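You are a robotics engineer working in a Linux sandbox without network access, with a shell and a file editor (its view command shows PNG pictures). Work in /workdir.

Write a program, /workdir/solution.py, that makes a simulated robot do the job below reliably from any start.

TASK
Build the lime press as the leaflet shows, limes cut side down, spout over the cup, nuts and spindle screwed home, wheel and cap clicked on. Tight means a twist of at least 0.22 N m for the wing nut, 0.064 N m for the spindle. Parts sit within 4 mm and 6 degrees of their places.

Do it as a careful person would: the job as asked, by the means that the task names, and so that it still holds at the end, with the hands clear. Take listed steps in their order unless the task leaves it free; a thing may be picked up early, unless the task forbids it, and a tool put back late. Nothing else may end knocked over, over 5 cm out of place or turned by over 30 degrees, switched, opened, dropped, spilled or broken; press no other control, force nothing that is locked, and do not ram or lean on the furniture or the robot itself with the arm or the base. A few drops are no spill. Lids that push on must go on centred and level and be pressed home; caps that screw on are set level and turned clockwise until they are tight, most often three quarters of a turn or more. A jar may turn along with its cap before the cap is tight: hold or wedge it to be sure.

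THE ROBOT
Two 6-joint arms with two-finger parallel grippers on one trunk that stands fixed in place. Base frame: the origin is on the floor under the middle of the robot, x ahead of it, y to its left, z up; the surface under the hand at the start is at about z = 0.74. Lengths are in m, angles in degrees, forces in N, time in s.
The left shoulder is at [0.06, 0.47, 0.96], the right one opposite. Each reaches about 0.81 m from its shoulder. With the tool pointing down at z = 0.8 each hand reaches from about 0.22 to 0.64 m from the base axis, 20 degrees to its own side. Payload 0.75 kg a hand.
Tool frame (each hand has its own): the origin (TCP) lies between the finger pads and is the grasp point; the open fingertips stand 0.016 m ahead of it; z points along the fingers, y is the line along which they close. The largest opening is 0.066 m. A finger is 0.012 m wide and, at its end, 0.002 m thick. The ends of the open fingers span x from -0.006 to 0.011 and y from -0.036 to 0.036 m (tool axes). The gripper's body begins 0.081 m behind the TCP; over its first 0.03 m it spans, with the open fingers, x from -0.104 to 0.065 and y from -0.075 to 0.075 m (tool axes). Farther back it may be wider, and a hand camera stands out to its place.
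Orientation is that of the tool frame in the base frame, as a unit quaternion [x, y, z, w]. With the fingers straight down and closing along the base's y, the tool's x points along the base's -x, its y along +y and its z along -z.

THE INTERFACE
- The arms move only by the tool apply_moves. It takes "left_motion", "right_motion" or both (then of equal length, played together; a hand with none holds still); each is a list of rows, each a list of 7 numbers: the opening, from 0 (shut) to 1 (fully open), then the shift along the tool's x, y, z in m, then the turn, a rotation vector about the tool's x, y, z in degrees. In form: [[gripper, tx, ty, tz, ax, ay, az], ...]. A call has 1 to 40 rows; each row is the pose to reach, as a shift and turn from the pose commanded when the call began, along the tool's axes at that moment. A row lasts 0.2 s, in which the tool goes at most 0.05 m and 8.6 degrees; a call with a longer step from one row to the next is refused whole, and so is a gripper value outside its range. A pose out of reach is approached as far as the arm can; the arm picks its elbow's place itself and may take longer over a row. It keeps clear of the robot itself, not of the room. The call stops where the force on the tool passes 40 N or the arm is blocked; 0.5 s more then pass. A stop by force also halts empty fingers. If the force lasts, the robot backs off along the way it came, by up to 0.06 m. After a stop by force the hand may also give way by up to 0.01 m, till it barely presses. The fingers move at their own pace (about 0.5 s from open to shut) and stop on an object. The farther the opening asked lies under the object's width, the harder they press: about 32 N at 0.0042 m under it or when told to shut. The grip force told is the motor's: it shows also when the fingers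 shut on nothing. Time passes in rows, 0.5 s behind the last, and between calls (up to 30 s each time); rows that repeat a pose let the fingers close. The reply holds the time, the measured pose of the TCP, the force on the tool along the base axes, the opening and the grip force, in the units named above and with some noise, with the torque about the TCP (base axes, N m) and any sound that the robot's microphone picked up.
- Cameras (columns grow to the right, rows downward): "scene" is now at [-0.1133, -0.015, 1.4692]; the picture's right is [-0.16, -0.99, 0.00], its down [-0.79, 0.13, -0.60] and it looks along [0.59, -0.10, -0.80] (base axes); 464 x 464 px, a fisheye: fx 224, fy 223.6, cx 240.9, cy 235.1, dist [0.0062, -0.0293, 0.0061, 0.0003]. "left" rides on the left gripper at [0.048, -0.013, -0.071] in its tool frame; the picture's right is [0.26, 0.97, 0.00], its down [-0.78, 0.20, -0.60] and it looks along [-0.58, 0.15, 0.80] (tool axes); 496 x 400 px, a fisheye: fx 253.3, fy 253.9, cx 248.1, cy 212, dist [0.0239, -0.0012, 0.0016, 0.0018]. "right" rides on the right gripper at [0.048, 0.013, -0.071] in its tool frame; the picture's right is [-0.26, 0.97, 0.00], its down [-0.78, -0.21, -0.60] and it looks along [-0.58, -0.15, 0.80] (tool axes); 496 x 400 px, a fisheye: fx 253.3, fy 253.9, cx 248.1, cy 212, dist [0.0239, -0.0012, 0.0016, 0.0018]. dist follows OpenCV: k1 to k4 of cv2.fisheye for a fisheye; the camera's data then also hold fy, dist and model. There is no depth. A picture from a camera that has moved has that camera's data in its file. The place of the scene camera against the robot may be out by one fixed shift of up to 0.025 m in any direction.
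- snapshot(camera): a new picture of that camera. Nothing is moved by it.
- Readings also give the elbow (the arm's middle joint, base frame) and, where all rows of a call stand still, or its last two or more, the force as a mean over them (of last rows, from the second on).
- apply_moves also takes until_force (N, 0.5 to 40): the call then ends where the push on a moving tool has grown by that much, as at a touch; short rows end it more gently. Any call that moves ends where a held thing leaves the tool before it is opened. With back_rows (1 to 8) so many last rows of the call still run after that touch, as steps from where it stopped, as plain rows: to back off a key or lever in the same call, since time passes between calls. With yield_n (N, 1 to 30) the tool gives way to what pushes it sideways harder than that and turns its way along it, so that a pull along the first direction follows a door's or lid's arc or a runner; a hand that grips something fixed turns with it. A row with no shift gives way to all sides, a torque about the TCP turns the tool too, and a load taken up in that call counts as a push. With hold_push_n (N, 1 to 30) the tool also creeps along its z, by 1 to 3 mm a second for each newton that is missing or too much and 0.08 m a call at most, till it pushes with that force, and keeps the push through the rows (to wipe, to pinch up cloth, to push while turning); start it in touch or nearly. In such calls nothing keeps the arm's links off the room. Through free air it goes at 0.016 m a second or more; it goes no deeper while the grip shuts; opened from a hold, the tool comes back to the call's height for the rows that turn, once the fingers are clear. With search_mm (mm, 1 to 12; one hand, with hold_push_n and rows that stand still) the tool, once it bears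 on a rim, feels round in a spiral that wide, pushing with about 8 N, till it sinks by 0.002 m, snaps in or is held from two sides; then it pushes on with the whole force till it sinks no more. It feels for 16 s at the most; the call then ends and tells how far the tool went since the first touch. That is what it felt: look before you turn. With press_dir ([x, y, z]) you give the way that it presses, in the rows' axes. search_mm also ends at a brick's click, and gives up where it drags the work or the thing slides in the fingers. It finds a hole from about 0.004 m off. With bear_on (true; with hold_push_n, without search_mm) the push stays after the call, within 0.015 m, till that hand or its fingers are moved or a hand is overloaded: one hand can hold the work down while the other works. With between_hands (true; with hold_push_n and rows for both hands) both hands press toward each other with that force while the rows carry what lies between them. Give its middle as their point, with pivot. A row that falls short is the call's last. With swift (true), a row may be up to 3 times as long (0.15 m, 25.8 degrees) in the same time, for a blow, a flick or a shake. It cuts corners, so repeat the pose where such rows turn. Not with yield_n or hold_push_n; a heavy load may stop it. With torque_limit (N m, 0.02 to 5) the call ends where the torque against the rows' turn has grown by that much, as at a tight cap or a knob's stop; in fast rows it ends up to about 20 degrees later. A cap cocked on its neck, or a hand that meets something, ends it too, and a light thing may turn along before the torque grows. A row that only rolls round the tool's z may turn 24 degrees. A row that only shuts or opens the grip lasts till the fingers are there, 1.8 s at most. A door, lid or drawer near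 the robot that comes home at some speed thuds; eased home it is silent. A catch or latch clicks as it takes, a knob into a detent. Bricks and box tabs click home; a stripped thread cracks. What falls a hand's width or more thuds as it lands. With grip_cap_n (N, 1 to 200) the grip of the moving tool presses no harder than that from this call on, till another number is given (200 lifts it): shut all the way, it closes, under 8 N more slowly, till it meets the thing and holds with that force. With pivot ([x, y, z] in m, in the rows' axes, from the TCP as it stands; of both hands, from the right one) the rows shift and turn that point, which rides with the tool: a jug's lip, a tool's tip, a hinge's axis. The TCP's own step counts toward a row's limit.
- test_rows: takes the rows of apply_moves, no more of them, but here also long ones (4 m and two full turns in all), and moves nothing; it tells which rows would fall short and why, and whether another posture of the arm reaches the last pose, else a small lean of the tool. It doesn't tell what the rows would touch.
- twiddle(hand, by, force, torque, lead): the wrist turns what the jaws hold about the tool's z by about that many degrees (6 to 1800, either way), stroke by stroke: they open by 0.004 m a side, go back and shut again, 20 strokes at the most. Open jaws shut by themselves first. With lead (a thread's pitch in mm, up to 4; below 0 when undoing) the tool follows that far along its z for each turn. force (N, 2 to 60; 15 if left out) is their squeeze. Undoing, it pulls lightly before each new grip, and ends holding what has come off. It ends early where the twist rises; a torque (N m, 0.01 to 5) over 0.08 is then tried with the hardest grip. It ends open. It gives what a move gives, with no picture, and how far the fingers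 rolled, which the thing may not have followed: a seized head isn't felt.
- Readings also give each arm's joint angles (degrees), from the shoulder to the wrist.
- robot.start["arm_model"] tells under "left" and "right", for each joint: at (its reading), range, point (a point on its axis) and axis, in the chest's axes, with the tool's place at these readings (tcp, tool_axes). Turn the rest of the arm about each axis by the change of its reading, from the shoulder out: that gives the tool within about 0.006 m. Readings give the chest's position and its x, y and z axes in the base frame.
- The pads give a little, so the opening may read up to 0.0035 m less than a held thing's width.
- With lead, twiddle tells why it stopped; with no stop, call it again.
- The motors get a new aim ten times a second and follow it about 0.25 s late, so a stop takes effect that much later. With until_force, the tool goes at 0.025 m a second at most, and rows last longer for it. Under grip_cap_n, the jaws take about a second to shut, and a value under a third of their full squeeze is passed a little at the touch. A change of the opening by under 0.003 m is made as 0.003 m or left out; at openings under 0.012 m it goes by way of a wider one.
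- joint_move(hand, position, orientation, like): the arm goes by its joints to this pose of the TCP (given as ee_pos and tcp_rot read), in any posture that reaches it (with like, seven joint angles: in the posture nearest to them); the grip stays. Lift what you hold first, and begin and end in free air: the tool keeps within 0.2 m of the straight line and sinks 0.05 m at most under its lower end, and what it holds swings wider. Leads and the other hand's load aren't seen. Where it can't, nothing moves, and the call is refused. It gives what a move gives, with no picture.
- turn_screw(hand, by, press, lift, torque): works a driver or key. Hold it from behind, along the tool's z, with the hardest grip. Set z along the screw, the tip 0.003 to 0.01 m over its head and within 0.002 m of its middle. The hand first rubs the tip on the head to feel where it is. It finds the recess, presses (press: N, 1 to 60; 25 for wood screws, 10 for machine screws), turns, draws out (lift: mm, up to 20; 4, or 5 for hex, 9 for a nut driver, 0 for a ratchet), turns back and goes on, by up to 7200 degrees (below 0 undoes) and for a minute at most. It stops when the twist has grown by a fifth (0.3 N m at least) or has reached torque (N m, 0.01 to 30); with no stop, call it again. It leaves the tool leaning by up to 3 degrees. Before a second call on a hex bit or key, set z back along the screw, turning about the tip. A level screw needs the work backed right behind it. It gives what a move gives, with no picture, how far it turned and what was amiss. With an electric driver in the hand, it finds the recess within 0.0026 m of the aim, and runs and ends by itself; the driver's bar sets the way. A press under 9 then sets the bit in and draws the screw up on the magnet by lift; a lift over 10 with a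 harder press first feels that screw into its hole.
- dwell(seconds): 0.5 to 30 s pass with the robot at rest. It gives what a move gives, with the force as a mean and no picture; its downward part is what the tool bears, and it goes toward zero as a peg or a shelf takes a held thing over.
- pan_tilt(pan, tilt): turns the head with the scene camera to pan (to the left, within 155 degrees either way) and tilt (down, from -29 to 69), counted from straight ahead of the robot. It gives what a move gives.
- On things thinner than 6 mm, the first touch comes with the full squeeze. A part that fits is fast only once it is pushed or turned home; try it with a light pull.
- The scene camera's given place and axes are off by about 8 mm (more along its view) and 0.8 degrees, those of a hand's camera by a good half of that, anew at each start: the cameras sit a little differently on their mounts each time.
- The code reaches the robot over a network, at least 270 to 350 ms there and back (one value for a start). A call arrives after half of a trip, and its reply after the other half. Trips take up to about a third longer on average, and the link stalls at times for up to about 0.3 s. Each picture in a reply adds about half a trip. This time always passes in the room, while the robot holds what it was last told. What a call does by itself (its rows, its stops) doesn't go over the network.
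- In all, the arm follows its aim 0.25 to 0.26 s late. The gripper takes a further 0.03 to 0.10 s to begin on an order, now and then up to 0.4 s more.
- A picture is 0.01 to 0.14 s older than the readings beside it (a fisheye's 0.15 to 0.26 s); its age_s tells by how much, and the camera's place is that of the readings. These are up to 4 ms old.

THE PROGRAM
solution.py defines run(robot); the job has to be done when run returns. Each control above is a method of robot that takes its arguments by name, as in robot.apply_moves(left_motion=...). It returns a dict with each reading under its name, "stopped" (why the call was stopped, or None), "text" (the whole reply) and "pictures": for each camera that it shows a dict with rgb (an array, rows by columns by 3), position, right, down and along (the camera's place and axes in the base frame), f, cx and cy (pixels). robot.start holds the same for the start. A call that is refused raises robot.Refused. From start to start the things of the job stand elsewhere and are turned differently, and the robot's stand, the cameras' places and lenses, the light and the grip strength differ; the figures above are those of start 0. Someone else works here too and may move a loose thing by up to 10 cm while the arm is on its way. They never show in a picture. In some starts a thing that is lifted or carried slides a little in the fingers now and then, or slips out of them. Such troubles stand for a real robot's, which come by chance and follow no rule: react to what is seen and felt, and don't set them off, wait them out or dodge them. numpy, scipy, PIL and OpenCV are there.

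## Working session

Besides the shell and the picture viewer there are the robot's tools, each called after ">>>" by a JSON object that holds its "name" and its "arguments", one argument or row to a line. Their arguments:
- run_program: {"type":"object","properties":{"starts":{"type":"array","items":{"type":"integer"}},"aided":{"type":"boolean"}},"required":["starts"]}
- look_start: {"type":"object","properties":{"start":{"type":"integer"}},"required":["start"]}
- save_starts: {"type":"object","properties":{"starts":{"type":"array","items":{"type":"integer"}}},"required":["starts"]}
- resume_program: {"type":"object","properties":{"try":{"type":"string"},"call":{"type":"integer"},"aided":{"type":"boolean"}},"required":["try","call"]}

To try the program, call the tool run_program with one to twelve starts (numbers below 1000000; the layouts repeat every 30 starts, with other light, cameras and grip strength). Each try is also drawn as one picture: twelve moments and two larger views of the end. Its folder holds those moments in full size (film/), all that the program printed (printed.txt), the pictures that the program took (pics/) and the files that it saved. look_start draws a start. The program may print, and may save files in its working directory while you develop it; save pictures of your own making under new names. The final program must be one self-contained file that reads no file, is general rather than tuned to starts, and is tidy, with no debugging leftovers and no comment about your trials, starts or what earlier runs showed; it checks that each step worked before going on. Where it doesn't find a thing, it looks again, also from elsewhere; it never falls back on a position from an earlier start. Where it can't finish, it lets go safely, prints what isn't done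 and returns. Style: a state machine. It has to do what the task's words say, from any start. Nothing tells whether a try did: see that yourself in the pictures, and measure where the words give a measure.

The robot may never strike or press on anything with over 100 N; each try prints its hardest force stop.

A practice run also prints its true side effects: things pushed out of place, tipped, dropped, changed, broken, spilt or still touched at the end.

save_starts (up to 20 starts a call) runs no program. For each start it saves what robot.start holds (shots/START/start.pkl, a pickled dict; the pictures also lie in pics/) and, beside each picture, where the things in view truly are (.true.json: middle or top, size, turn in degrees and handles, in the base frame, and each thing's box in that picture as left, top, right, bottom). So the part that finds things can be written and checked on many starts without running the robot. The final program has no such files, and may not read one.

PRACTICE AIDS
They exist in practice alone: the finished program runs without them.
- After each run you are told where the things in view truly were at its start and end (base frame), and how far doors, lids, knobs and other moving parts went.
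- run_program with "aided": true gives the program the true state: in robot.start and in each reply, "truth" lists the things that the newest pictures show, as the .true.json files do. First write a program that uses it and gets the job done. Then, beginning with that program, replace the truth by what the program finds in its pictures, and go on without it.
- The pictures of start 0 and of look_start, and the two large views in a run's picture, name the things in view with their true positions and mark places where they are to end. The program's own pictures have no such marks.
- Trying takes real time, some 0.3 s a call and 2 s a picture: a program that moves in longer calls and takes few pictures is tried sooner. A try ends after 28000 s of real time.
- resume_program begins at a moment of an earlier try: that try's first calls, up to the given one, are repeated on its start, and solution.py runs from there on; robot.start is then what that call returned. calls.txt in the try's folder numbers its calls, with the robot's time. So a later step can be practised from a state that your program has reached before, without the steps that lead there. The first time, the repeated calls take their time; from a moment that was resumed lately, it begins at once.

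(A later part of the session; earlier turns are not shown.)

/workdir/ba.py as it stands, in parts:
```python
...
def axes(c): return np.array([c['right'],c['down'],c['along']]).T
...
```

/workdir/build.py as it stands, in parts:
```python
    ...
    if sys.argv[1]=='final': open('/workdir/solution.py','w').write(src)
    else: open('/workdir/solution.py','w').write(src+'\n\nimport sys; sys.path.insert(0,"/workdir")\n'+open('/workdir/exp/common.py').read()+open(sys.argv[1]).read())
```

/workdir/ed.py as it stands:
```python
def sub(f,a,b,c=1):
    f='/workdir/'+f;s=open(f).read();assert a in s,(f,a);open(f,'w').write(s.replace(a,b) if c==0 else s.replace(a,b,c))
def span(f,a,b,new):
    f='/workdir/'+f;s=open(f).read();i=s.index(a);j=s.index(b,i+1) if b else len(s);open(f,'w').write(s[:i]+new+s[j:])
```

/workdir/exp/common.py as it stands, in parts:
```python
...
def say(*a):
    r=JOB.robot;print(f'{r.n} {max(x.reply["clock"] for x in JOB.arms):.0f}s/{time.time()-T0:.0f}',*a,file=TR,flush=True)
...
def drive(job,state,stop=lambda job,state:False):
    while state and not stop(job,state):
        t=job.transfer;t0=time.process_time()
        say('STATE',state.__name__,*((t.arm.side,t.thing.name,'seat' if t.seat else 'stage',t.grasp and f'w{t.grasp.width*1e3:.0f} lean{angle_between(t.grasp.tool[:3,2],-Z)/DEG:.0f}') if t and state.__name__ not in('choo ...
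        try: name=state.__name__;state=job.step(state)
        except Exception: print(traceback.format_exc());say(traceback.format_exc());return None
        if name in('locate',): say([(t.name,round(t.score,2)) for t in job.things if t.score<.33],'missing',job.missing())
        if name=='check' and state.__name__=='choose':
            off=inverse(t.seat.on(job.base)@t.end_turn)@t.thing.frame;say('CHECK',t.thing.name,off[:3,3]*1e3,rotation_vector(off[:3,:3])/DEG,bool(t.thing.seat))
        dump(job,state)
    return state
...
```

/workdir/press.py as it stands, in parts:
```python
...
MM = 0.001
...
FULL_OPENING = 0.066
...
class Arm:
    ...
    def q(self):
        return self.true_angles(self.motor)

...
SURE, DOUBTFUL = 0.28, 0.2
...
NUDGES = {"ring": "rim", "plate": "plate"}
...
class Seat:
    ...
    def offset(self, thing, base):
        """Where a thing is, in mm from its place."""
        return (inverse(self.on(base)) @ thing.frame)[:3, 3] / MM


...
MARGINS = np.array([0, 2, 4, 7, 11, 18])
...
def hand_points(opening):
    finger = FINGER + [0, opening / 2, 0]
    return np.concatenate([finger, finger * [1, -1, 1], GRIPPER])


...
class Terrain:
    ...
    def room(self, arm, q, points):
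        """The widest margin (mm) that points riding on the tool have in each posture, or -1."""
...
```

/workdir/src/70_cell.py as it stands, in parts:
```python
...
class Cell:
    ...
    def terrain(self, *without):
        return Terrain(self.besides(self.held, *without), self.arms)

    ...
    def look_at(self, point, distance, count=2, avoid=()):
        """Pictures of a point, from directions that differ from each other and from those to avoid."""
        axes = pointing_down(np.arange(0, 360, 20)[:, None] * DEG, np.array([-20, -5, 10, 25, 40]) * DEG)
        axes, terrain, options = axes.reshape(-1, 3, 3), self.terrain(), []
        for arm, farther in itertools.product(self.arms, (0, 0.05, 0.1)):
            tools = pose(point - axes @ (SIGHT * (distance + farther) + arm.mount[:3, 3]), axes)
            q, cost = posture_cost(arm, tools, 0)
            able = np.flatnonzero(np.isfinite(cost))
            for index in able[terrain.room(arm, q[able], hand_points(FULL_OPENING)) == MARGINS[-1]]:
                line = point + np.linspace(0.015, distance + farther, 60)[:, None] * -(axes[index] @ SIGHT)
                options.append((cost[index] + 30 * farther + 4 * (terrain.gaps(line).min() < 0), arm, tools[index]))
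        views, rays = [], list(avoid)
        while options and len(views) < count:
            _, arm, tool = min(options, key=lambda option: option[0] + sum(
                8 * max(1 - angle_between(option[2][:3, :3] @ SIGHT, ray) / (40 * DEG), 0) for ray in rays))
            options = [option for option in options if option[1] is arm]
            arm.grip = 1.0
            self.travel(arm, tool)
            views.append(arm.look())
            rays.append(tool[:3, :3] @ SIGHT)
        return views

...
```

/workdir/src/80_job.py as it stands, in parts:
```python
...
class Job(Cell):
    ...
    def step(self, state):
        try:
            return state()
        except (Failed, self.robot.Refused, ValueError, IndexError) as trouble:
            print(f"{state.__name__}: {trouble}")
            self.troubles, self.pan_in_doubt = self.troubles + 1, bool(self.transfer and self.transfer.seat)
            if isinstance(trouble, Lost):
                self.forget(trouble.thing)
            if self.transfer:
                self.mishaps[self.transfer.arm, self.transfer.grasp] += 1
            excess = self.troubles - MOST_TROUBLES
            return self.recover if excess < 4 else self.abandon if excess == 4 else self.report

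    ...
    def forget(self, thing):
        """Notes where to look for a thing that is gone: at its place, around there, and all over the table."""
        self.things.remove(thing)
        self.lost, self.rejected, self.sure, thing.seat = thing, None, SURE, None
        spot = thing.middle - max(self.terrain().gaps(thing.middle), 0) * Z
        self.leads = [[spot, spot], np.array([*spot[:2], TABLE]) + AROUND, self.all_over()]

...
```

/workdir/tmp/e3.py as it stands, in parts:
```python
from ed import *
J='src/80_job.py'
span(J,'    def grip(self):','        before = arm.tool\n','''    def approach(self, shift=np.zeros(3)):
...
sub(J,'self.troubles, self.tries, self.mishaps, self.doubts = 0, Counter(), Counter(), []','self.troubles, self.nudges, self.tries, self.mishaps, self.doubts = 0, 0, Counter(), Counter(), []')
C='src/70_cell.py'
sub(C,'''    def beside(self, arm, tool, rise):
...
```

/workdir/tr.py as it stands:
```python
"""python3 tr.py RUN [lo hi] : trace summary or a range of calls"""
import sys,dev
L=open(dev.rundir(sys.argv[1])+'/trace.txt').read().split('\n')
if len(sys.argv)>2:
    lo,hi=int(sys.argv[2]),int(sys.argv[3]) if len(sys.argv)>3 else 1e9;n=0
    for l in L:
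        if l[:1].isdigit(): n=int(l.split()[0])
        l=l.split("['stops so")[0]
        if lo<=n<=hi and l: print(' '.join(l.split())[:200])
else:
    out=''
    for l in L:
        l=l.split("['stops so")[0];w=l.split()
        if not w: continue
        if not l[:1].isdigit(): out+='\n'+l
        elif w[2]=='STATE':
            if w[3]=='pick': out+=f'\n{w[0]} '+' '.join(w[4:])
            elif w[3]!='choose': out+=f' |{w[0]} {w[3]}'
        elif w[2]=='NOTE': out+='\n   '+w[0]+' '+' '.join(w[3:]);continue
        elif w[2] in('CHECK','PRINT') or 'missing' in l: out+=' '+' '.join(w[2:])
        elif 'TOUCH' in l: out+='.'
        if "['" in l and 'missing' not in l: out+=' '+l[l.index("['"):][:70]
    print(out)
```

```bash
cd /workdir && python3 - <<'EOF'
from ed import *
J='src/80_job.py'
sub(J,'if isinstance(trouble, Lost):','if isinstance(trouble, Lost) and not trouble.thing.seat:')
sub(J,'self.lost, self.rejected, self.sure, thing.seat = thing, None, SURE, None','self.lost, self.rejected, self.sure = thing, None, SURE')
sub('exp/common.py',"""        if name=='check' and""","""        if name=='centre': say('CENTRE',*[f'{t.name}{t.seat.offset(t,job.base)}' for t in job.things if t.name in NUDGES])
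        if name=='check' and""")
EOF
for n in 468 978; do bash cfg.sh '{"resume":["034",'$n'],"state":"choose","set":{"nudges":4},"until":"'$([ $n = 468 ] && echo sleeve || echo spindle)'","at":"pick"}' && timeout 300 python3 mock.py | tail -3; cut -c1-170 runs/mock/trace.txt | grep -v "fit "; done
```

```text
clock 65.35000000000001 calls 503 cpu 7 real 6
468 1047s/0 STATE choose
468 1047s/0 STATE centre
469 941s/0    l 18  [416.1 220.  936.6] err [ 0. -0.  0.] [0. 0. 0.] F [0 0 0] op66.0  
471 941s/0    l 18  [401.2 172.3 936.6] err [0. 0. 0.] [-0.  0. -0.] F [0 0 0] op66.0  
472 941s/0 CENTRE ring[-2.1 -1.5  0.1] plate[-2.6 -0.8  1. ]
472 941s/0 STATE nudge left ring seat w4 lean0
473 941s/1    l 25  [353.3 173.1 907.6] err [ 0. -0.  0.] [0. 0. 0.] F [0 0 0] op66.0  
475 941s/1    l 4  [383.  177.  892.6] err [ 0. -0.  0.] [0. 0. 0.] F [0 0 0] op17.5  
477 941s/1    l 2  [380.5 176.4 888.6] err [ 0. -0.  0.] [0. 0. 0.] F [0 0 0] op17.5  
478 941s/1    l 3  [380.5 176.4 878.6] err [ 0. -0.  0.] [0. 0. 0.] F [0 0 0] op17.5  
479 941s/1    l 2 TOUCH [380.5 176.4 874.6] err [ 0. -0.  0.] [0. 0. 0.] F [0 0 0] op17.5  
480 941s/1    l 1  [380.5 176.4 874.6] err [ 0. -0.  0.] [0. 0. 0.] F [0 0 0] op17.5  
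481 941s/1    l open 4.5 -> 4.5 sq0 moved [ 0. -0.  0.] 
482 941s/1    l open 17.5 -> 17.5 sq0 moved [ 0. -0. -0.] 
483 941s/1    l 3  [380.5 176.4 899.6] err [ 0.1 -0.1 -0. ] [0. 0. 0.] F [0 0 0] op17.5  
483 941s/1 STATE choose
483 941s/1 STATE centre
484 941s/1    l 12  [416.1 220.  936.6] err [ 0.1 -0.  -0. ] [0. 0. 0.] F [0 0 0] op66.0  
486 941s/1    l 18  [401.2 172.3 936.6] err [0. 0. 0.] [-0.  0. -0.] F [0 0 0] op66.0  
487 941s/1 CENTRE ring[-0.   0.   0.1] plate[-2.5 -0.8  1. ]
487 941s/1 STATE nudge left plate seat w23 lean0
488 941s/2    l 27  [409.6 187.7 927.1] err [ 0. -0.  0.] [0. 0. 0.] F [0 0 0] op66.0  
490 941s/2    l 4  [439.3 183.8 912.1] err [ 0. -0.  0.] [0. 0. 0.] F [0 0 0] op37.0  
492 941s/2    l 2  [436.7 184.  908.1] err [ 0.  -0.1 -0.1] [0. 0. 0.] F [0 0 0] op37.0  
493 941s/2    l 6  [436.7 184.  885.1] err [ 0. -0.  0.] [0. 0. 0.] F [0 0 0] op37.0  
494 941s/2    l 2 TOUCH [436.7 184.  881.1] err [ 0. -0.  0.] [0. 0. 0.] F [0 0 0] op37.0  
495 941s/2    l 1  [436.7 184.  881.1] err [ 0. -0.  0.] [0. 0. 0.] F [0 0 0] op37.0  
496 941s/2    l open 24.0 -> 24.0 sq0 moved [ 0. -0.  0.] 
497 941s/2    l open 37.0 -> 37.0 sq0 moved [ 0. -0. -0.] 
498 941s/2    l 3  [436.6 184.  906.1] err [ 0.1 -0.1 -0. ] [0. 0. 0.] F [0 0 0] op37.0  
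498 941s/2 STATE choose
498 941s/2 STATE centre
499 941s/2    l 21  [ 300.  400. 1030.] err [ 0.1  0.  -0. ] [-0.  0.  0.] F [0 0 0] op37.0  
500 72s/2    r 27  [426.6 136.7 925.9] err [ 0. -0. -0.] [ 0.  0. -0.] F [0 0 0] op66.0  
502 76s/2    r 11  [317.3 126.4 979.6] err [-0. -0. -0.] [0. 0. 0.] F [0 0 0] op66.0  
503 76s/3 CENTRE ring[-0.   0.   0.1] plate[-0.  0.  1.]
503 76s/3 STATE choose
503 76s/6 PRINT clock 65.35000000000001 calls 503 cpu 7 real 6
clock 37.95000000000001 calls 997 cpu 3 real 2
978 2239s/0 STATE choose
978 2239s/0 STATE centre
979 2025s/0    l 13  [448.8 192.2 945. ] err [ 0. -0. -0.] [ 0.  0. -0.] F [0 0 0] op66.0  
981 2025s/0    l 19  [465.4 213.5 936.7] err [-0. -0. -0.] [0. 0. 0.] F [0 0 0] op66.0  
982 2025s/0 CENTRE ring[-2.2 -1.4  0.1] plate[-2.6 -0.8  1. ]
982 2025s/0 STATE nudge left ring seat w4 lean20
983 2025s/1    l 15  [467.6 184.6 951.7] err [ 0.1 -0.  -0.1] [ 0.  0. -0.] F [0 0 0] op66.0  
985 2025s/1    l 8  [497.2 189.  891.7] err [ 0. -0. -0.] [ 0.  0. -0.] F [0 0 0] op17.5  
987 2025s/1    l 2  [494.7 188.5 887.7] err [ 0.1 -0.  -0.1] [ 0.  0. -0.] F [0 0 0] op17.5  
988 2025s/1    l 3  [494.7 188.5 876.8] err [ 0. -0. -0.] [ 0.  0. -0.] F [0 0 0] op17.5  
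989 2025s/1    l 3 TOUCH [494.7 188.5 872.8] err [ 0. -0. -0.] [ 0.  0. -0.] F [0 0 0] op17.5  
990 2025s/1    l 1  [494.7 188.5 872.8] err [ 0. -0. -0.] [ 0.  0. -0.] F [0 0 0] op17.5  
991 2025s/1    l open 4.5 -> 4.5 sq0 moved [ 0. -0. -0.] 
992 2025s/1    l open 17.5 -> 17.5 sq0 moved [ 0.  0. -0.] 
993 2025s/1    l 3  [494.7 188.5 897.8] err [ 0.1 -0.1 -0.1] [ 0.  0. -0.] F [0 0 0] op17.5  
993 2025s/1 STATE choose
993 2025s/1 STATE centre
994 2025s/1    l 14  [448.8 192.2 945. ] err [ 0.  0. -0.] [-0.  0.  0.] F [0 0 0] op66.0  
996 2025s/1    l 19  [465.4 213.5 936.7] err [-0. -0. -0.] [0. 0. 0.] F [0 0 0] op66.0  
997 2025s/1 CENTRE ring[-0.  -0.   0.1] plate[-2.6 -0.7  1. ]
997 2025s/1 STATE choose
997 2025s/2 PRINT clock 37.95000000000001 calls 997 cpu 3 real 2
```

```bash
cd /workdir && python3 - <<'EOF'
from ed import *
sub('src/70_cell.py','''        axes, terrain, options = axes.reshape(-1, 3, 3), self.terrain(), []
''','''        axes, terrain, options = axes.reshape(-1, 3, 3), self.terrain(), []
        hand = hand_points(FULL_OPENING) + 8 * MM * Z
''')
sub('src/70_cell.py','terrain.room(arm, q[able], hand_points(FULL_OPENING)) == MARGINS[-1]','terrain.room(arm, q[able], hand) == MARGINS[-1]')
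EOF
bash cfg.sh '{"resume":["034",209],"state":"choose"}' && timeout 500 python3 mock.py | tail -3; python3 tr.py mock | cut -c1-150 | head -12;  grep -A4 "STATE pick left pan" runs/mock/trace.txt | head -6; bash cfg.sh '{"troubles":12}'
```

```text
the press is built; the cap may not be quite home
clock 1637.2499999999766 calls 1047 cpu 73 real 71

213 left pan seat w3 lean10. |222 insert.. |233 check CHECK pan [ 0.1 -0. -1. ] [ 0. -0.1 -0. ] True
237 left ring seat w4 lean20. |247 insert.. |258 check CHECK ring [-0. 0. 0.] [ 0.1 0.1 -0. ] True
262 left sieve seat w11 lean0. |271 insert.. |282 check CHECK sieve [-0. -0. 0.] [-0.1 0.1 0. ] True |286 check CHECK pan [ 0. -0. -1.] [ 0. -0.1 -0. 
290 right lime stage w44 lean0. |300 put_down.
307 left lime seat w44 lean25. |318 insert.. |330 check CHECK lime [-0. -0. 0.] [-0. 0.1 0. ] True
334 right lime stage w44 lean0. |344 put_down.
351 left lime seat w44 lean25. |361 insert.. |372 check CHECK lime [-0. -0. 0.] [-0.1 0. 0. ] True
376 right lime stage w44 lean0. |386 put_down.
393 left lime seat w44 lean25. |403 insert.. |414 check CHECK lime [-0. 0. 0.] [ 0.1 0.1 -0. ] True
418 left plate seat w23 lean0. |427 insert.. |438 check CHECK plate [-0. -0. 0.] [-0. 0.1 -0. ] True |442 check CHECK pan [ 0. -0. -1.] [ 0. -0.1 -0. 
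451 right sleeve stage w18 lean10. |460 put_down.
213 385s/5 STATE pick left pan seat w3 lean10
214 385s/5    l 7  [581.4 318.2 889.2] err [ 0.  -0.1 -0. ] [ 0.  0. -0.] F [0 0 0] op66.0  
215 385s/5    fit  pan [215] 0.50 [0. 0. 0.] [-0. -0.  0.] 0.0s
216 385s/5    l 9  [551.4 317.5 794.2] err [ 0. -0.  0.] [ 0.  0. -0.] F [0 0 0] op16.7  
217 385s/5    fit  pan [215, 217] 0.50 [0. 0. 0.] [ 0.  0. -0.] 0.0s
```

```bash
cd /workdir && tail -c 600 solution.py && ls runs | tail -3 && wc -l src/*
```

```text
print(*a,**k):
    _print(*a,**k)
    if 'file' not in k and JOB: say('PRINT',*a)
    if 'file' not in k and isinstance(__import__('sys').exception(),(ValueError,IndexError)): _print(traceback.format_exc());say(traceback.format_exc())
def run(robot):
    job,state,cfg=begin(robot)
    def stop(job,state):
        return state.__name__==cfg.get('at','insert') and job.transfer.thing.name==cfg.get('until') or job.troubles>cfg.get('troubles',99)
    drive(job,state,stop)
    print('clock',job.arms[0].reply['clock'],'calls',job.robot.n,'cpu',round(time.process_time()),'real',round(time.time()-T0))
033_start46
034_start50
mock
   124 src/00_head.py
   222 src/10_arm.py
   115 src/15_shapes.py
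    88 src/16_parts.py
   135 src/20_view.py
   118 src/30_calib.py
    93 src/40_fit.py
   244 src/50_find.py
   142 src/55_grasps.py
   322 src/60_plan.py
   229 src/70_cell.py
   522 src/80_job.py
  2354 total
```

>>> {"name": "run_program", "arguments": {
  "starts": [58]
}}

```text
start 58: the program ran to its end; ended at 2471 s after 1058 calls; force stops 0; side effects: none; picture: runs/035_start58/film.png
truly, at the start (base frame, m): screw press base middle [0.411, 0.005, 0.837], turned -94.0 degrees; juice cup middle [0.352, -0.175, 0.76], turned 161.0 degrees; pip strainer middle [0.239, -0.014, 0.751], turned -169.0 degrees; juice pan middle [0.491, 0.241, 0.754], turned 1.0 degrees; slotted press ring middle [0.553, 0.435, 0.765], turned 65.0 degrees; brass sieve middle [0.382, 0.435, 0.752], turned 2.0 degrees; lime half middle [0.302, -0.519, 0.753], turned -149.0 degrees; lime half middle [0.297, -0.378, 0.761], turned -100.0 degrees; lime half middle [0.354, -0.448, 0.757], turned -98.0 degrees; press plate middle [0.287, 0.21, 0.759], turned 164.0 degrees; crossbar middle [0.428, -0.277, 0.75], turned -84.0 degrees; brass sleeve middle [0.24, -0.255, 0.765], turned 161.0 degrees; washer middle [0.497, -0.32, 0.757], turned -90.0 degrees; brass sleeve middle [0.258, -0.168, 0.765], turned 73.0 degrees; washer middle [0.497, -0.36, 0.757], turned -90.0 degrees; wing nut middle [0.583, -0.509, 0.748], turned -35.0 degrees
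truly, at the end (base frame, m): screw press base middle [0.372, 0.207, 0.837], turned -110.0 degrees; juice cup middle [0.307, 0.231, 0.774], turned 156.0 degrees; pip strainer middle [0.308, 0.229, 0.794], turned -41.0 degrees; juice pan middle [0.399, 0.196, 0.82], turned -110.0 degrees; slotted press ring middle [0.413, 0.191, 0.841], turned 16.0 degrees; press plate middle [0.411, 0.191, 0.865], turned 173.0 degrees; crossbar middle [0.412, 0.192, 0.912], turned -110.0 degrees; washer middle [0.444, 0.281, 0.919], turned -27.0 degrees; washer middle [0.38, 0.104, 0.919], turned -12.0 degrees; wing nut middle [0.38, 0.104, 0.932], turned 61.0 degrees; wing nut middle [0.444, 0.281, 0.932], turned -132.0 degrees; spindle middle [0.412, 0.192, 0.932], turned -155.0 degrees; hand wheel middle [0.412, 0.192, 0.958], turned -149.0 degrees; end cap middle [0.412, 0.192, 0.976], turned 48.0 degrees; small lime board middle [0.316, -0.336, 0.744], turned -89.0 degrees; parts board middle [0.525, -0.3, 0.757], turned -90.0 degrees
the press is built
clock 2471.3 calls 1058 cpu 199 real 2265
```

```bash
cd /workdir && python3 tr.py 035 | cut -c1-220 | tail -60; grep -c snap runs/035_start58/trace.txt; grep -E "CENTRE|nudge|PRINT" runs/035_start58/trace.txt | cut -c1-200
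```

```text
 |0 survey |38 locate [] missing []
42 left pan stage w3 lean0. |51 put_down.
58 left plate stage w23 lean0. |67 put_down. |74 drag
91 right cup stage w50 lean0. |102 put_down.
109 left cup seat w50 lean0. |119 insert. |129 check CHECK cup [-0.2 0.8 0.3] [ 0. -1.1 0. ] True
133 left strainer seat w55 lean0. |142 insert.. |153 check CHECK strainer [ 0.1 0.1 -0. ] [0. 0.1 0. ] True
161 left pan seat w3 lean10. |171 insert.. |182 check CHECK pan [-0. 0.4 0.4] [-0.2 -0. 0. ] True
186 left ring seat w4 lean0. |195 insert.. |206 check CHECK ring [ 0.7 -0.2 0.1] [-0.1 -0. -0. ] True
210 left sieve seat w11 lean0. |220 insert.. |231 check CHECK sieve [ 0.1 -0.7 -0.6] [-0.1 0.2 0. ] True |235 check CHECK pan [-0. 0.2 0.5] [-0.2 -0. 0.2] True
239 right lime stage w44 lean0. |249 put_down.
256 left lime seat w44 lean25. |266 insert.. |277 check CHECK lime [-0.2 -0.1 -0.3] [ 0.2 -0. 0. ] True
281 right lime stage w44 lean0. |291 put_down.
298 left lime seat w44 lean25. |308 insert.. |319 check CHECK lime [ 1.4 -0.4 0.9] [ 0. 0.1 -0. ] True
323 right lime stage w44 lean0. |333 put_down.
340 left lime seat w44 lean25. |350 insert.. |361 check CHECK lime [2.2 0.3 0.7] [ 0. -0.1 -0. ] True
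365 left plate seat w23 lean0. |374 insert... |391 check CHECK plate [ 0.5 -1.5 0.9] [-0. -0.2 -0. ] True |395 check CHECK pan [-0.1 0.4 0.7] [-0.2 0. 0.1] True |399 centre
403 right sleeve stage w18 lean0. |413 put_down.
420 left sleeve seat w18 lean0. |432 insert.. |444 check CHECK sleeve [0.5 0.1 0.1] [0.1 0.1 0. ] True
448 right sleeve stage w18 lean0. |458 put_down.
465 left sleeve seat w18 lean0. |475 insert.. |487 check CHECK sleeve [-0.7 0.1 -0.1] [0.3 0. 0. ] True
491 right crossbar stage w30 lean0. |503 put_down.
510 left crossbar seat w30 lean0. |520 insert.. |534 check CHECK crossbar [-0.1 0.8 0. ] [-0.3 0.1 -0.1] True
538 right washer stage w21 lean0. |548 put_down.
555 left washer seat w21 lean0. |565 insert.. |576 check CHECK washer [ 1. -0.2 -0. ] [ 0.2 -0.2 -0. ] True
580 right washer stage w21 lean0. |590 put_down.
597 left washer seat w21 lean0. |607 insert.. |618 check CHECK washer [-0.1 0.4 -0.2] [ 0.2 -0. 0. ] True
622 right nut stage w39 lean130. |632 put_down.
639 right nut stage w39 lean50. |649 put_down.
656 left nut seat w17 lean0. |666 insert... |678 screw |730 check CHECK nut [-0.8 0. 0.2] [ -0.2 -0.1 -50.4] True
735 right nut stage w39 lean40. |749 put_down.
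756 left nut seat w17 lean0. |767 insert... |777 screw |828 check CHECK nut [ 0.1 -0.2 0. ] [ -0.1 0.1 -37. ] True |833 centre |837 nudge. |848 centre |852 nudge. |865 centre
869 left spindle stage w14 lean90. |880 put_down.
888 left spindle seat w28 lean30. |897 insert........ |912 regrip. |922 screw |947 check CHECK spindle [-1. 0.4 0.1] [-0.1 0.2 78.1] True
952 right wheel stage w56 lean20. |963 put_down.
970 left wheel seat w56 lean0. |980 insert.. |989 click........ ['heard: snap'] |1000 check CHECK wheel [ 0.9 -0.2 0.4] [ 0.2 -0. -0. ] True
1004 right cap stage w18 lean0. |1018 put_down.
1025 left cap seat w18 lean0. |1036 insert.. |1049 click. ['heard: snap'] |1053 check CHECK cap [0.7 0.1 0.6] [0.1 0.1 0. ] True |1057 finish |1058 report PRINT the press is built PRINT clock 2471.3 calls 1058 cpu 199 re
2
403 946s/795 CENTRE ring[0.5 0.5 0. ] plate[-0.   1.5  0.6]
837 1978s/1803 CENTRE ring[-1.3  0.7  0.2] plate[-1.8  1.5  0.9]
837 1978s/1803 STATE nudge left plate seat w23 lean0
852 2011s/1830 CENTRE ring[-1.1  0.6  0.4] plate[1.2 1.5 1.5]
852 2011s/1830 STATE nudge left plate seat w23 lean0
869 2046s/1859 CENTRE ring[-1.1  0.7  0.4] plate[0.5 1.5 1.2]
1058 2471s/2265 PRINT the press is built
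1058 2471s/2265 PRINT clock 2471.3 calls 1058 cpu 199 real 2265
```

View /workdir/runs/035_start58/film.png

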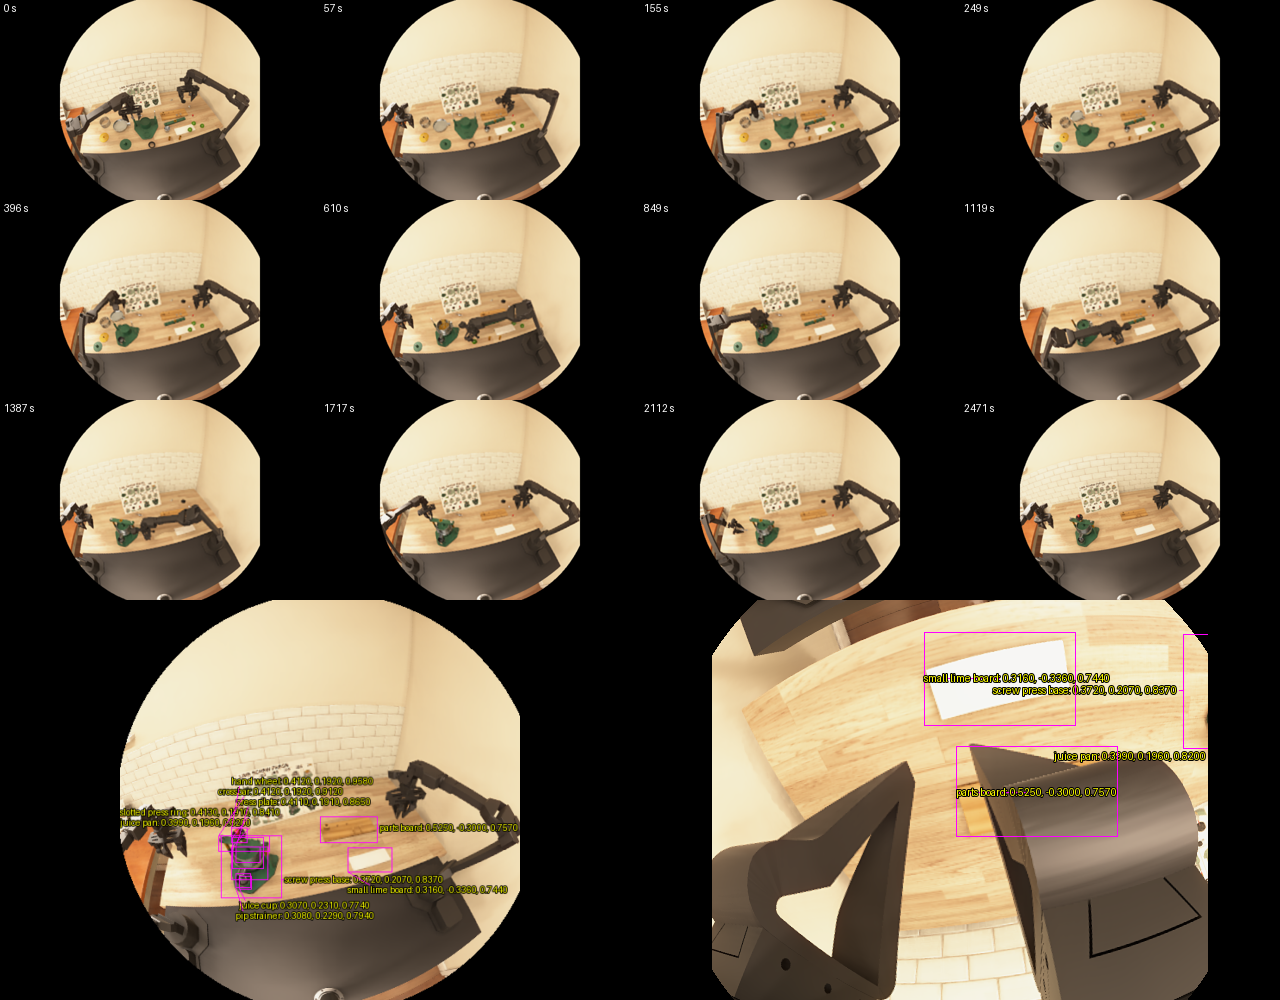

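```bash
cd /workdir && python3 tr.py 035 897 922 | cut -c1-200; echo ...; python3 tr.py 035 985 1001 | cut -c1-200; head -c 600 runs/035_start58/calls.txt
```

```text
897 2116s/1909 l 4 [469.8 446.8 785.2] err [ 0.9 -0.9 1.3] [ 0.1 -0. -0.4] F [ 7.1 2.1 -7.2] op26.9
897 2116s/1909 STATE insert left spindle seat w28 lean30
898 2123s/1915 l 27 [ 385.9 193.5 1007.1] err [-0.5 0.9 0.1] [-0.1 0.1 0. ] F [ 0. -1. 2.] op26.9
899 2123s/1916 fit HELD spindle [899] 0.40 [ 0. 0.3 -1.1] [-1.2 -0.1 -0.7] 0.1s
899 2123s/1916 fit base [899] 0.45 [ 0.5 -0.8 0.6] [-0.1 -0.1 0.1] 0.1s
899 2123s/1916 fit crossbar [899] 0.58 [0.1 1. 0.1] [ 0. -0. -0.] 0.1s
900 2127s/1919 l 7 [414.2 183.5 986.8] err [-0.3 0.4 1.2] [0.2 0.1 0.1] F [ 0.6 -0.7 0.8] op26.9
901 2127s/1920 fit HELD spindle [901] 0.38 [-0.1 0. -0.7] [-0.5 0.1 -0.3] 0.1s
901 2127s/1921 fit base [899, 901] 0.48 [ 0.1 0.1 -0.1] [-0. 0. 0.] 0.1s
901 2127s/1921 fit crossbar [899, 901] 0.59 [ 0. -0. 0.2] [ 0. 0. -0.] 0.1s
902 2129s/1922 l 1 [414.5 183.4 983.8] err [-0.4 0.3 2.3] [0.3 0.2 0.1] F [ 8.6 -9.6 -1.5] op26.9
903 2130s/1923 l 1 [414.5 183.4 980.8] err [-0.1 -0.3 1.2] [0.3 0.3 0. ] F [ 8.6 -10.3 0.1] op26.9
904 2133s/1925 l 4 TOUCH [414.5 183.4 972.3] err [ 0.3 0.6 -0.9] [-0.3 -0. -0.4] F [ 4.8 -4.7 0.3] op26.9
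905 2133s/1927 fit HELD spindle [905] 0.41 [-0.1 0.1 -0.6] [-0.4 0.1 -0.2] 0.1s
906 2135s/1929 l 2 TOUCH [414.9 183.1 970.8] err [ 0.6 0.3 -1.5] [-0.1 -0. -0.1] F [ 6.4 -6.8 -0.1] op26.9
907 2136s/1930 l 2 TOUCH [414.9 183.1 968.3] err [ 0.4 0. -0.5] [-0.3 -0.1 -0.2] F [ 1.2 -1. 2.5] op26.9
908 2138s/1932 l 2 TOUCH [414.9 183.1 965.8] err [0. 0.1 0.2] [ 0.1 0.2 -0.1] F [-1. -0.7 1.4] op26.9
909 2139s/1934 l 2 TOUCH [414.9 183.1 963.3] err [-0. 0.2 -0.5] [ 0. 0.1 -0.2] F [ 0.5 -0.7 3.1] op26.9
910 2141s/1937 l 2 TOUCH [414.9 183.1 960.8] err [ 0. 0.3 -0.6] [ 0.1 0.2 -0.1] F [ 0.3 -0.1 1.9] op26.9
911 2142s/1940 l 2 TOUCH [414.9 183.1 958.3] err [ 1. -0.3 -1.8] [ 0.2 0.2 -0.3] F [ 0.7 -1.6 8.3] op26.9
912 2144s/1943 l 2 TOUCH [414.9 183.1 955.8] err [ 2.2 -0.3 -4. ] [-0.1 0.5 -0.2] F [ 1.9 -2.1 13.5] op26.9
912 2144s/1943 STATE regrip left spindle seat w28 lean30
913 2145s/1945 l open 42.0 -> 41.9 sq0 moved [-3.2 0.8 2.7]
914 2148s/1946 l 5 [ 414.9 181.5 1001.4] err [-0. -1.2 0.5] [-0.1 -0.2 -0.3] F [ 2.3 -0.8 -4.9] op41.9
915 2155s/1950 l 26 [ 398.7 212.1 1032.7] err [-0.1 -1.1 -0.6] [ 0.1 -0.2 0.1] F [ 7.4 -5.9 1.5] op65.9
916 2155s/1951 fit spindle [916] 0.41 [ 0.9 0.3 -0.1] [ 0. -0. 0.] 0.1s
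917 2158s/1953 l 4 [ 416.9 188.6 1017.7] err [-0.3 -0.7 -1.4] [ 0.5 -0. 0.1] F [ 0.5 -1.3 2.9] op41.9
918 2158s/1954 fit spindle [916, 918] 0.44 [ 0.1 0.1 -0.4] [-0. 0. -0.] 0.2s
919 2160s/1955 l 2 [ 416.8 188.6 1014.2] err [-0.2 -0.6 0.6] [-0. 0.2 0. ] F [ 0.4 -0.4 3.6] op41.9
920 2163s/1957 l 10 [416.8 188.6 975.2] err [-0.2 -0.1 -0.1] [-0.2 0.1 0.1] F [ 0.3 -0.9 3.1] op41.9
921 2165s/1958 l 3 TOUCH [416.8 188.6 971.2] err [-0.5 0. 1.6] [-0. -0.1 0. ] F [ 2.7 -2.2 2.4] op41.9
922 2166s/1960 l open 0.0 -> 26.8 sq30 moved [0.1 0.1 0.3]
922 2166s/1960 STATE screw left spindle seat w28 lean0
...
985 2329s/2134 l 2 [419.5 186. 998.6] err [ 0.3 -1.5 0.6] [0. 0.1 0. ] F [ 3.6 -2.9 2.8] op54.7
986 2330s/2136 l 2 [419.5 186. 995.6] err [-0. -0.2 -0.3] [-0. -0. 0.1] F [ 2.4 -3. 2.6] op54.7
987 2332s/2139 l 5 TOUCH [419.5 186. 987.1] err [0.5 0.1 1.4] [0. 0.2 0. ] F [ 1.3 -1.2 2.4] op54.7
988 2332s/2140 fit HELD wheel [988] 0.52 [ 0.2 -0.2 -0.1] [ 0.1 0.3 -0. ] 0.1s
989 2336s/2144 l 5 TOUCH [419.5 185.9 965.6] err [-0.2 0.3 -3. ] [ 0.1 -0.1 -0. ] F [ 1.1 -1.7 14. ] op54.7
989 2336s/2144 STATE click left wheel seat w56 lean0
990 2337s/2147 l 1 TOUCH [419.7 186.1 965.6] err [ 0.1 -0. -3. ] [ 0. -0.2 0.1] F [ 2.8 -2.2 9.7] op54.7
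991 2338s/2151 l 2 TOUCH [419.7 186.1 962.6] err [-0. -0. -6.1] [ 0. -0.5 0.1] F [-3. 1.6 12.3] op54.7
992 2340s/2154 l 2 TOUCH [419.7 186.1 959.6] err [-0. -0.1 -9. ] [ 0. -0.5 0.2] F [-1.9 0.9 16.7] op54.7
993 2341s/2157 l 2 TOUCH [419.7 186.1 956.6] err [ -0.1 -0. -11.8] [ 0. -0.7 0.2] F [-2.2 2.2 19.7] op54.7
994 2343s/2160 l 2 TOUCH [419.7 186.1 953.6] err [ -0.8 -0.2 -13.5] [ 0.1 -1.2 0.3] F [-1.4 1.7 22. ] op54.7
995 2344s/2163 l 2 TOUCH [419.7 186.1 950.6] err [ -1.2 -0.2 -14.7] [ 0.1 -1.5 0.4] F [-1.6 0.2 21.3] op54.6
996 2346s/2166 l 2 TOUCH [419.7 186.1 947.6] err [ -1.6 -0.2 -16.3] [ 0.2 -1.7 0.4] F [-3.2 2.6 22. ] op54.6
997 2347s/2169 l 2 TOUCH [419.7 186.1 944.6] err [ -1.4 -0.1 -17.9] [ 0.2 -1.6 0.4] F [-6.6 5.8 22.1] op54.6 ['heard: snap']
999 2351s/2176 l open 62.8 -> 62.6 sq0 moved [0. 0.1 0. ]
1000 2353s/2177 l 4 [420.5 185.3 997.4] err [ 0.2 -0.1 0.9] [-0. 0.2 0. ] F [ 0.7 -1.1 -3.3] op62.6
1000 2353s/2177 STATE check left wheel seat w56 lean0
1001 2355s/2177 l open 66.0 -> 65.6 sq0 moved [ 0.1 -0. -0.4]
1 1.9 s joint_move
2 3.5 s joint_move
3 5.6 s apply_moves
4 6.0 s snapshot
5 9.5 s apply_moves
6 9.9 s snapshot
7 13.2 s apply_moves
8 13.7 s snapshot
9 19.4 s apply_moves
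10 19.8 s snapshot
11 21.6 s apply_moves
12 26.6 s apply_moves
13 27.0 s snapshot
14 30.0 s apply_moves
15 30.4 s snapshot
16 33.3 s apply_moves
17 33.7 s snapshot
18 37.0 s apply_moves
19 37.4 s snapshot
20 41.5 s apply_moves
21 43.6 s apply_moves
22 44.0 s snapshot
23 47.5 s apply_moves
24 47.9 s snapshot
25 51.4 s apply_moves
26 51.8 s snapshot
27 57.5 s apply_moves
28 57.8 s snapshot
29 59.7 s apply_moves
30 64.6 s apply
```

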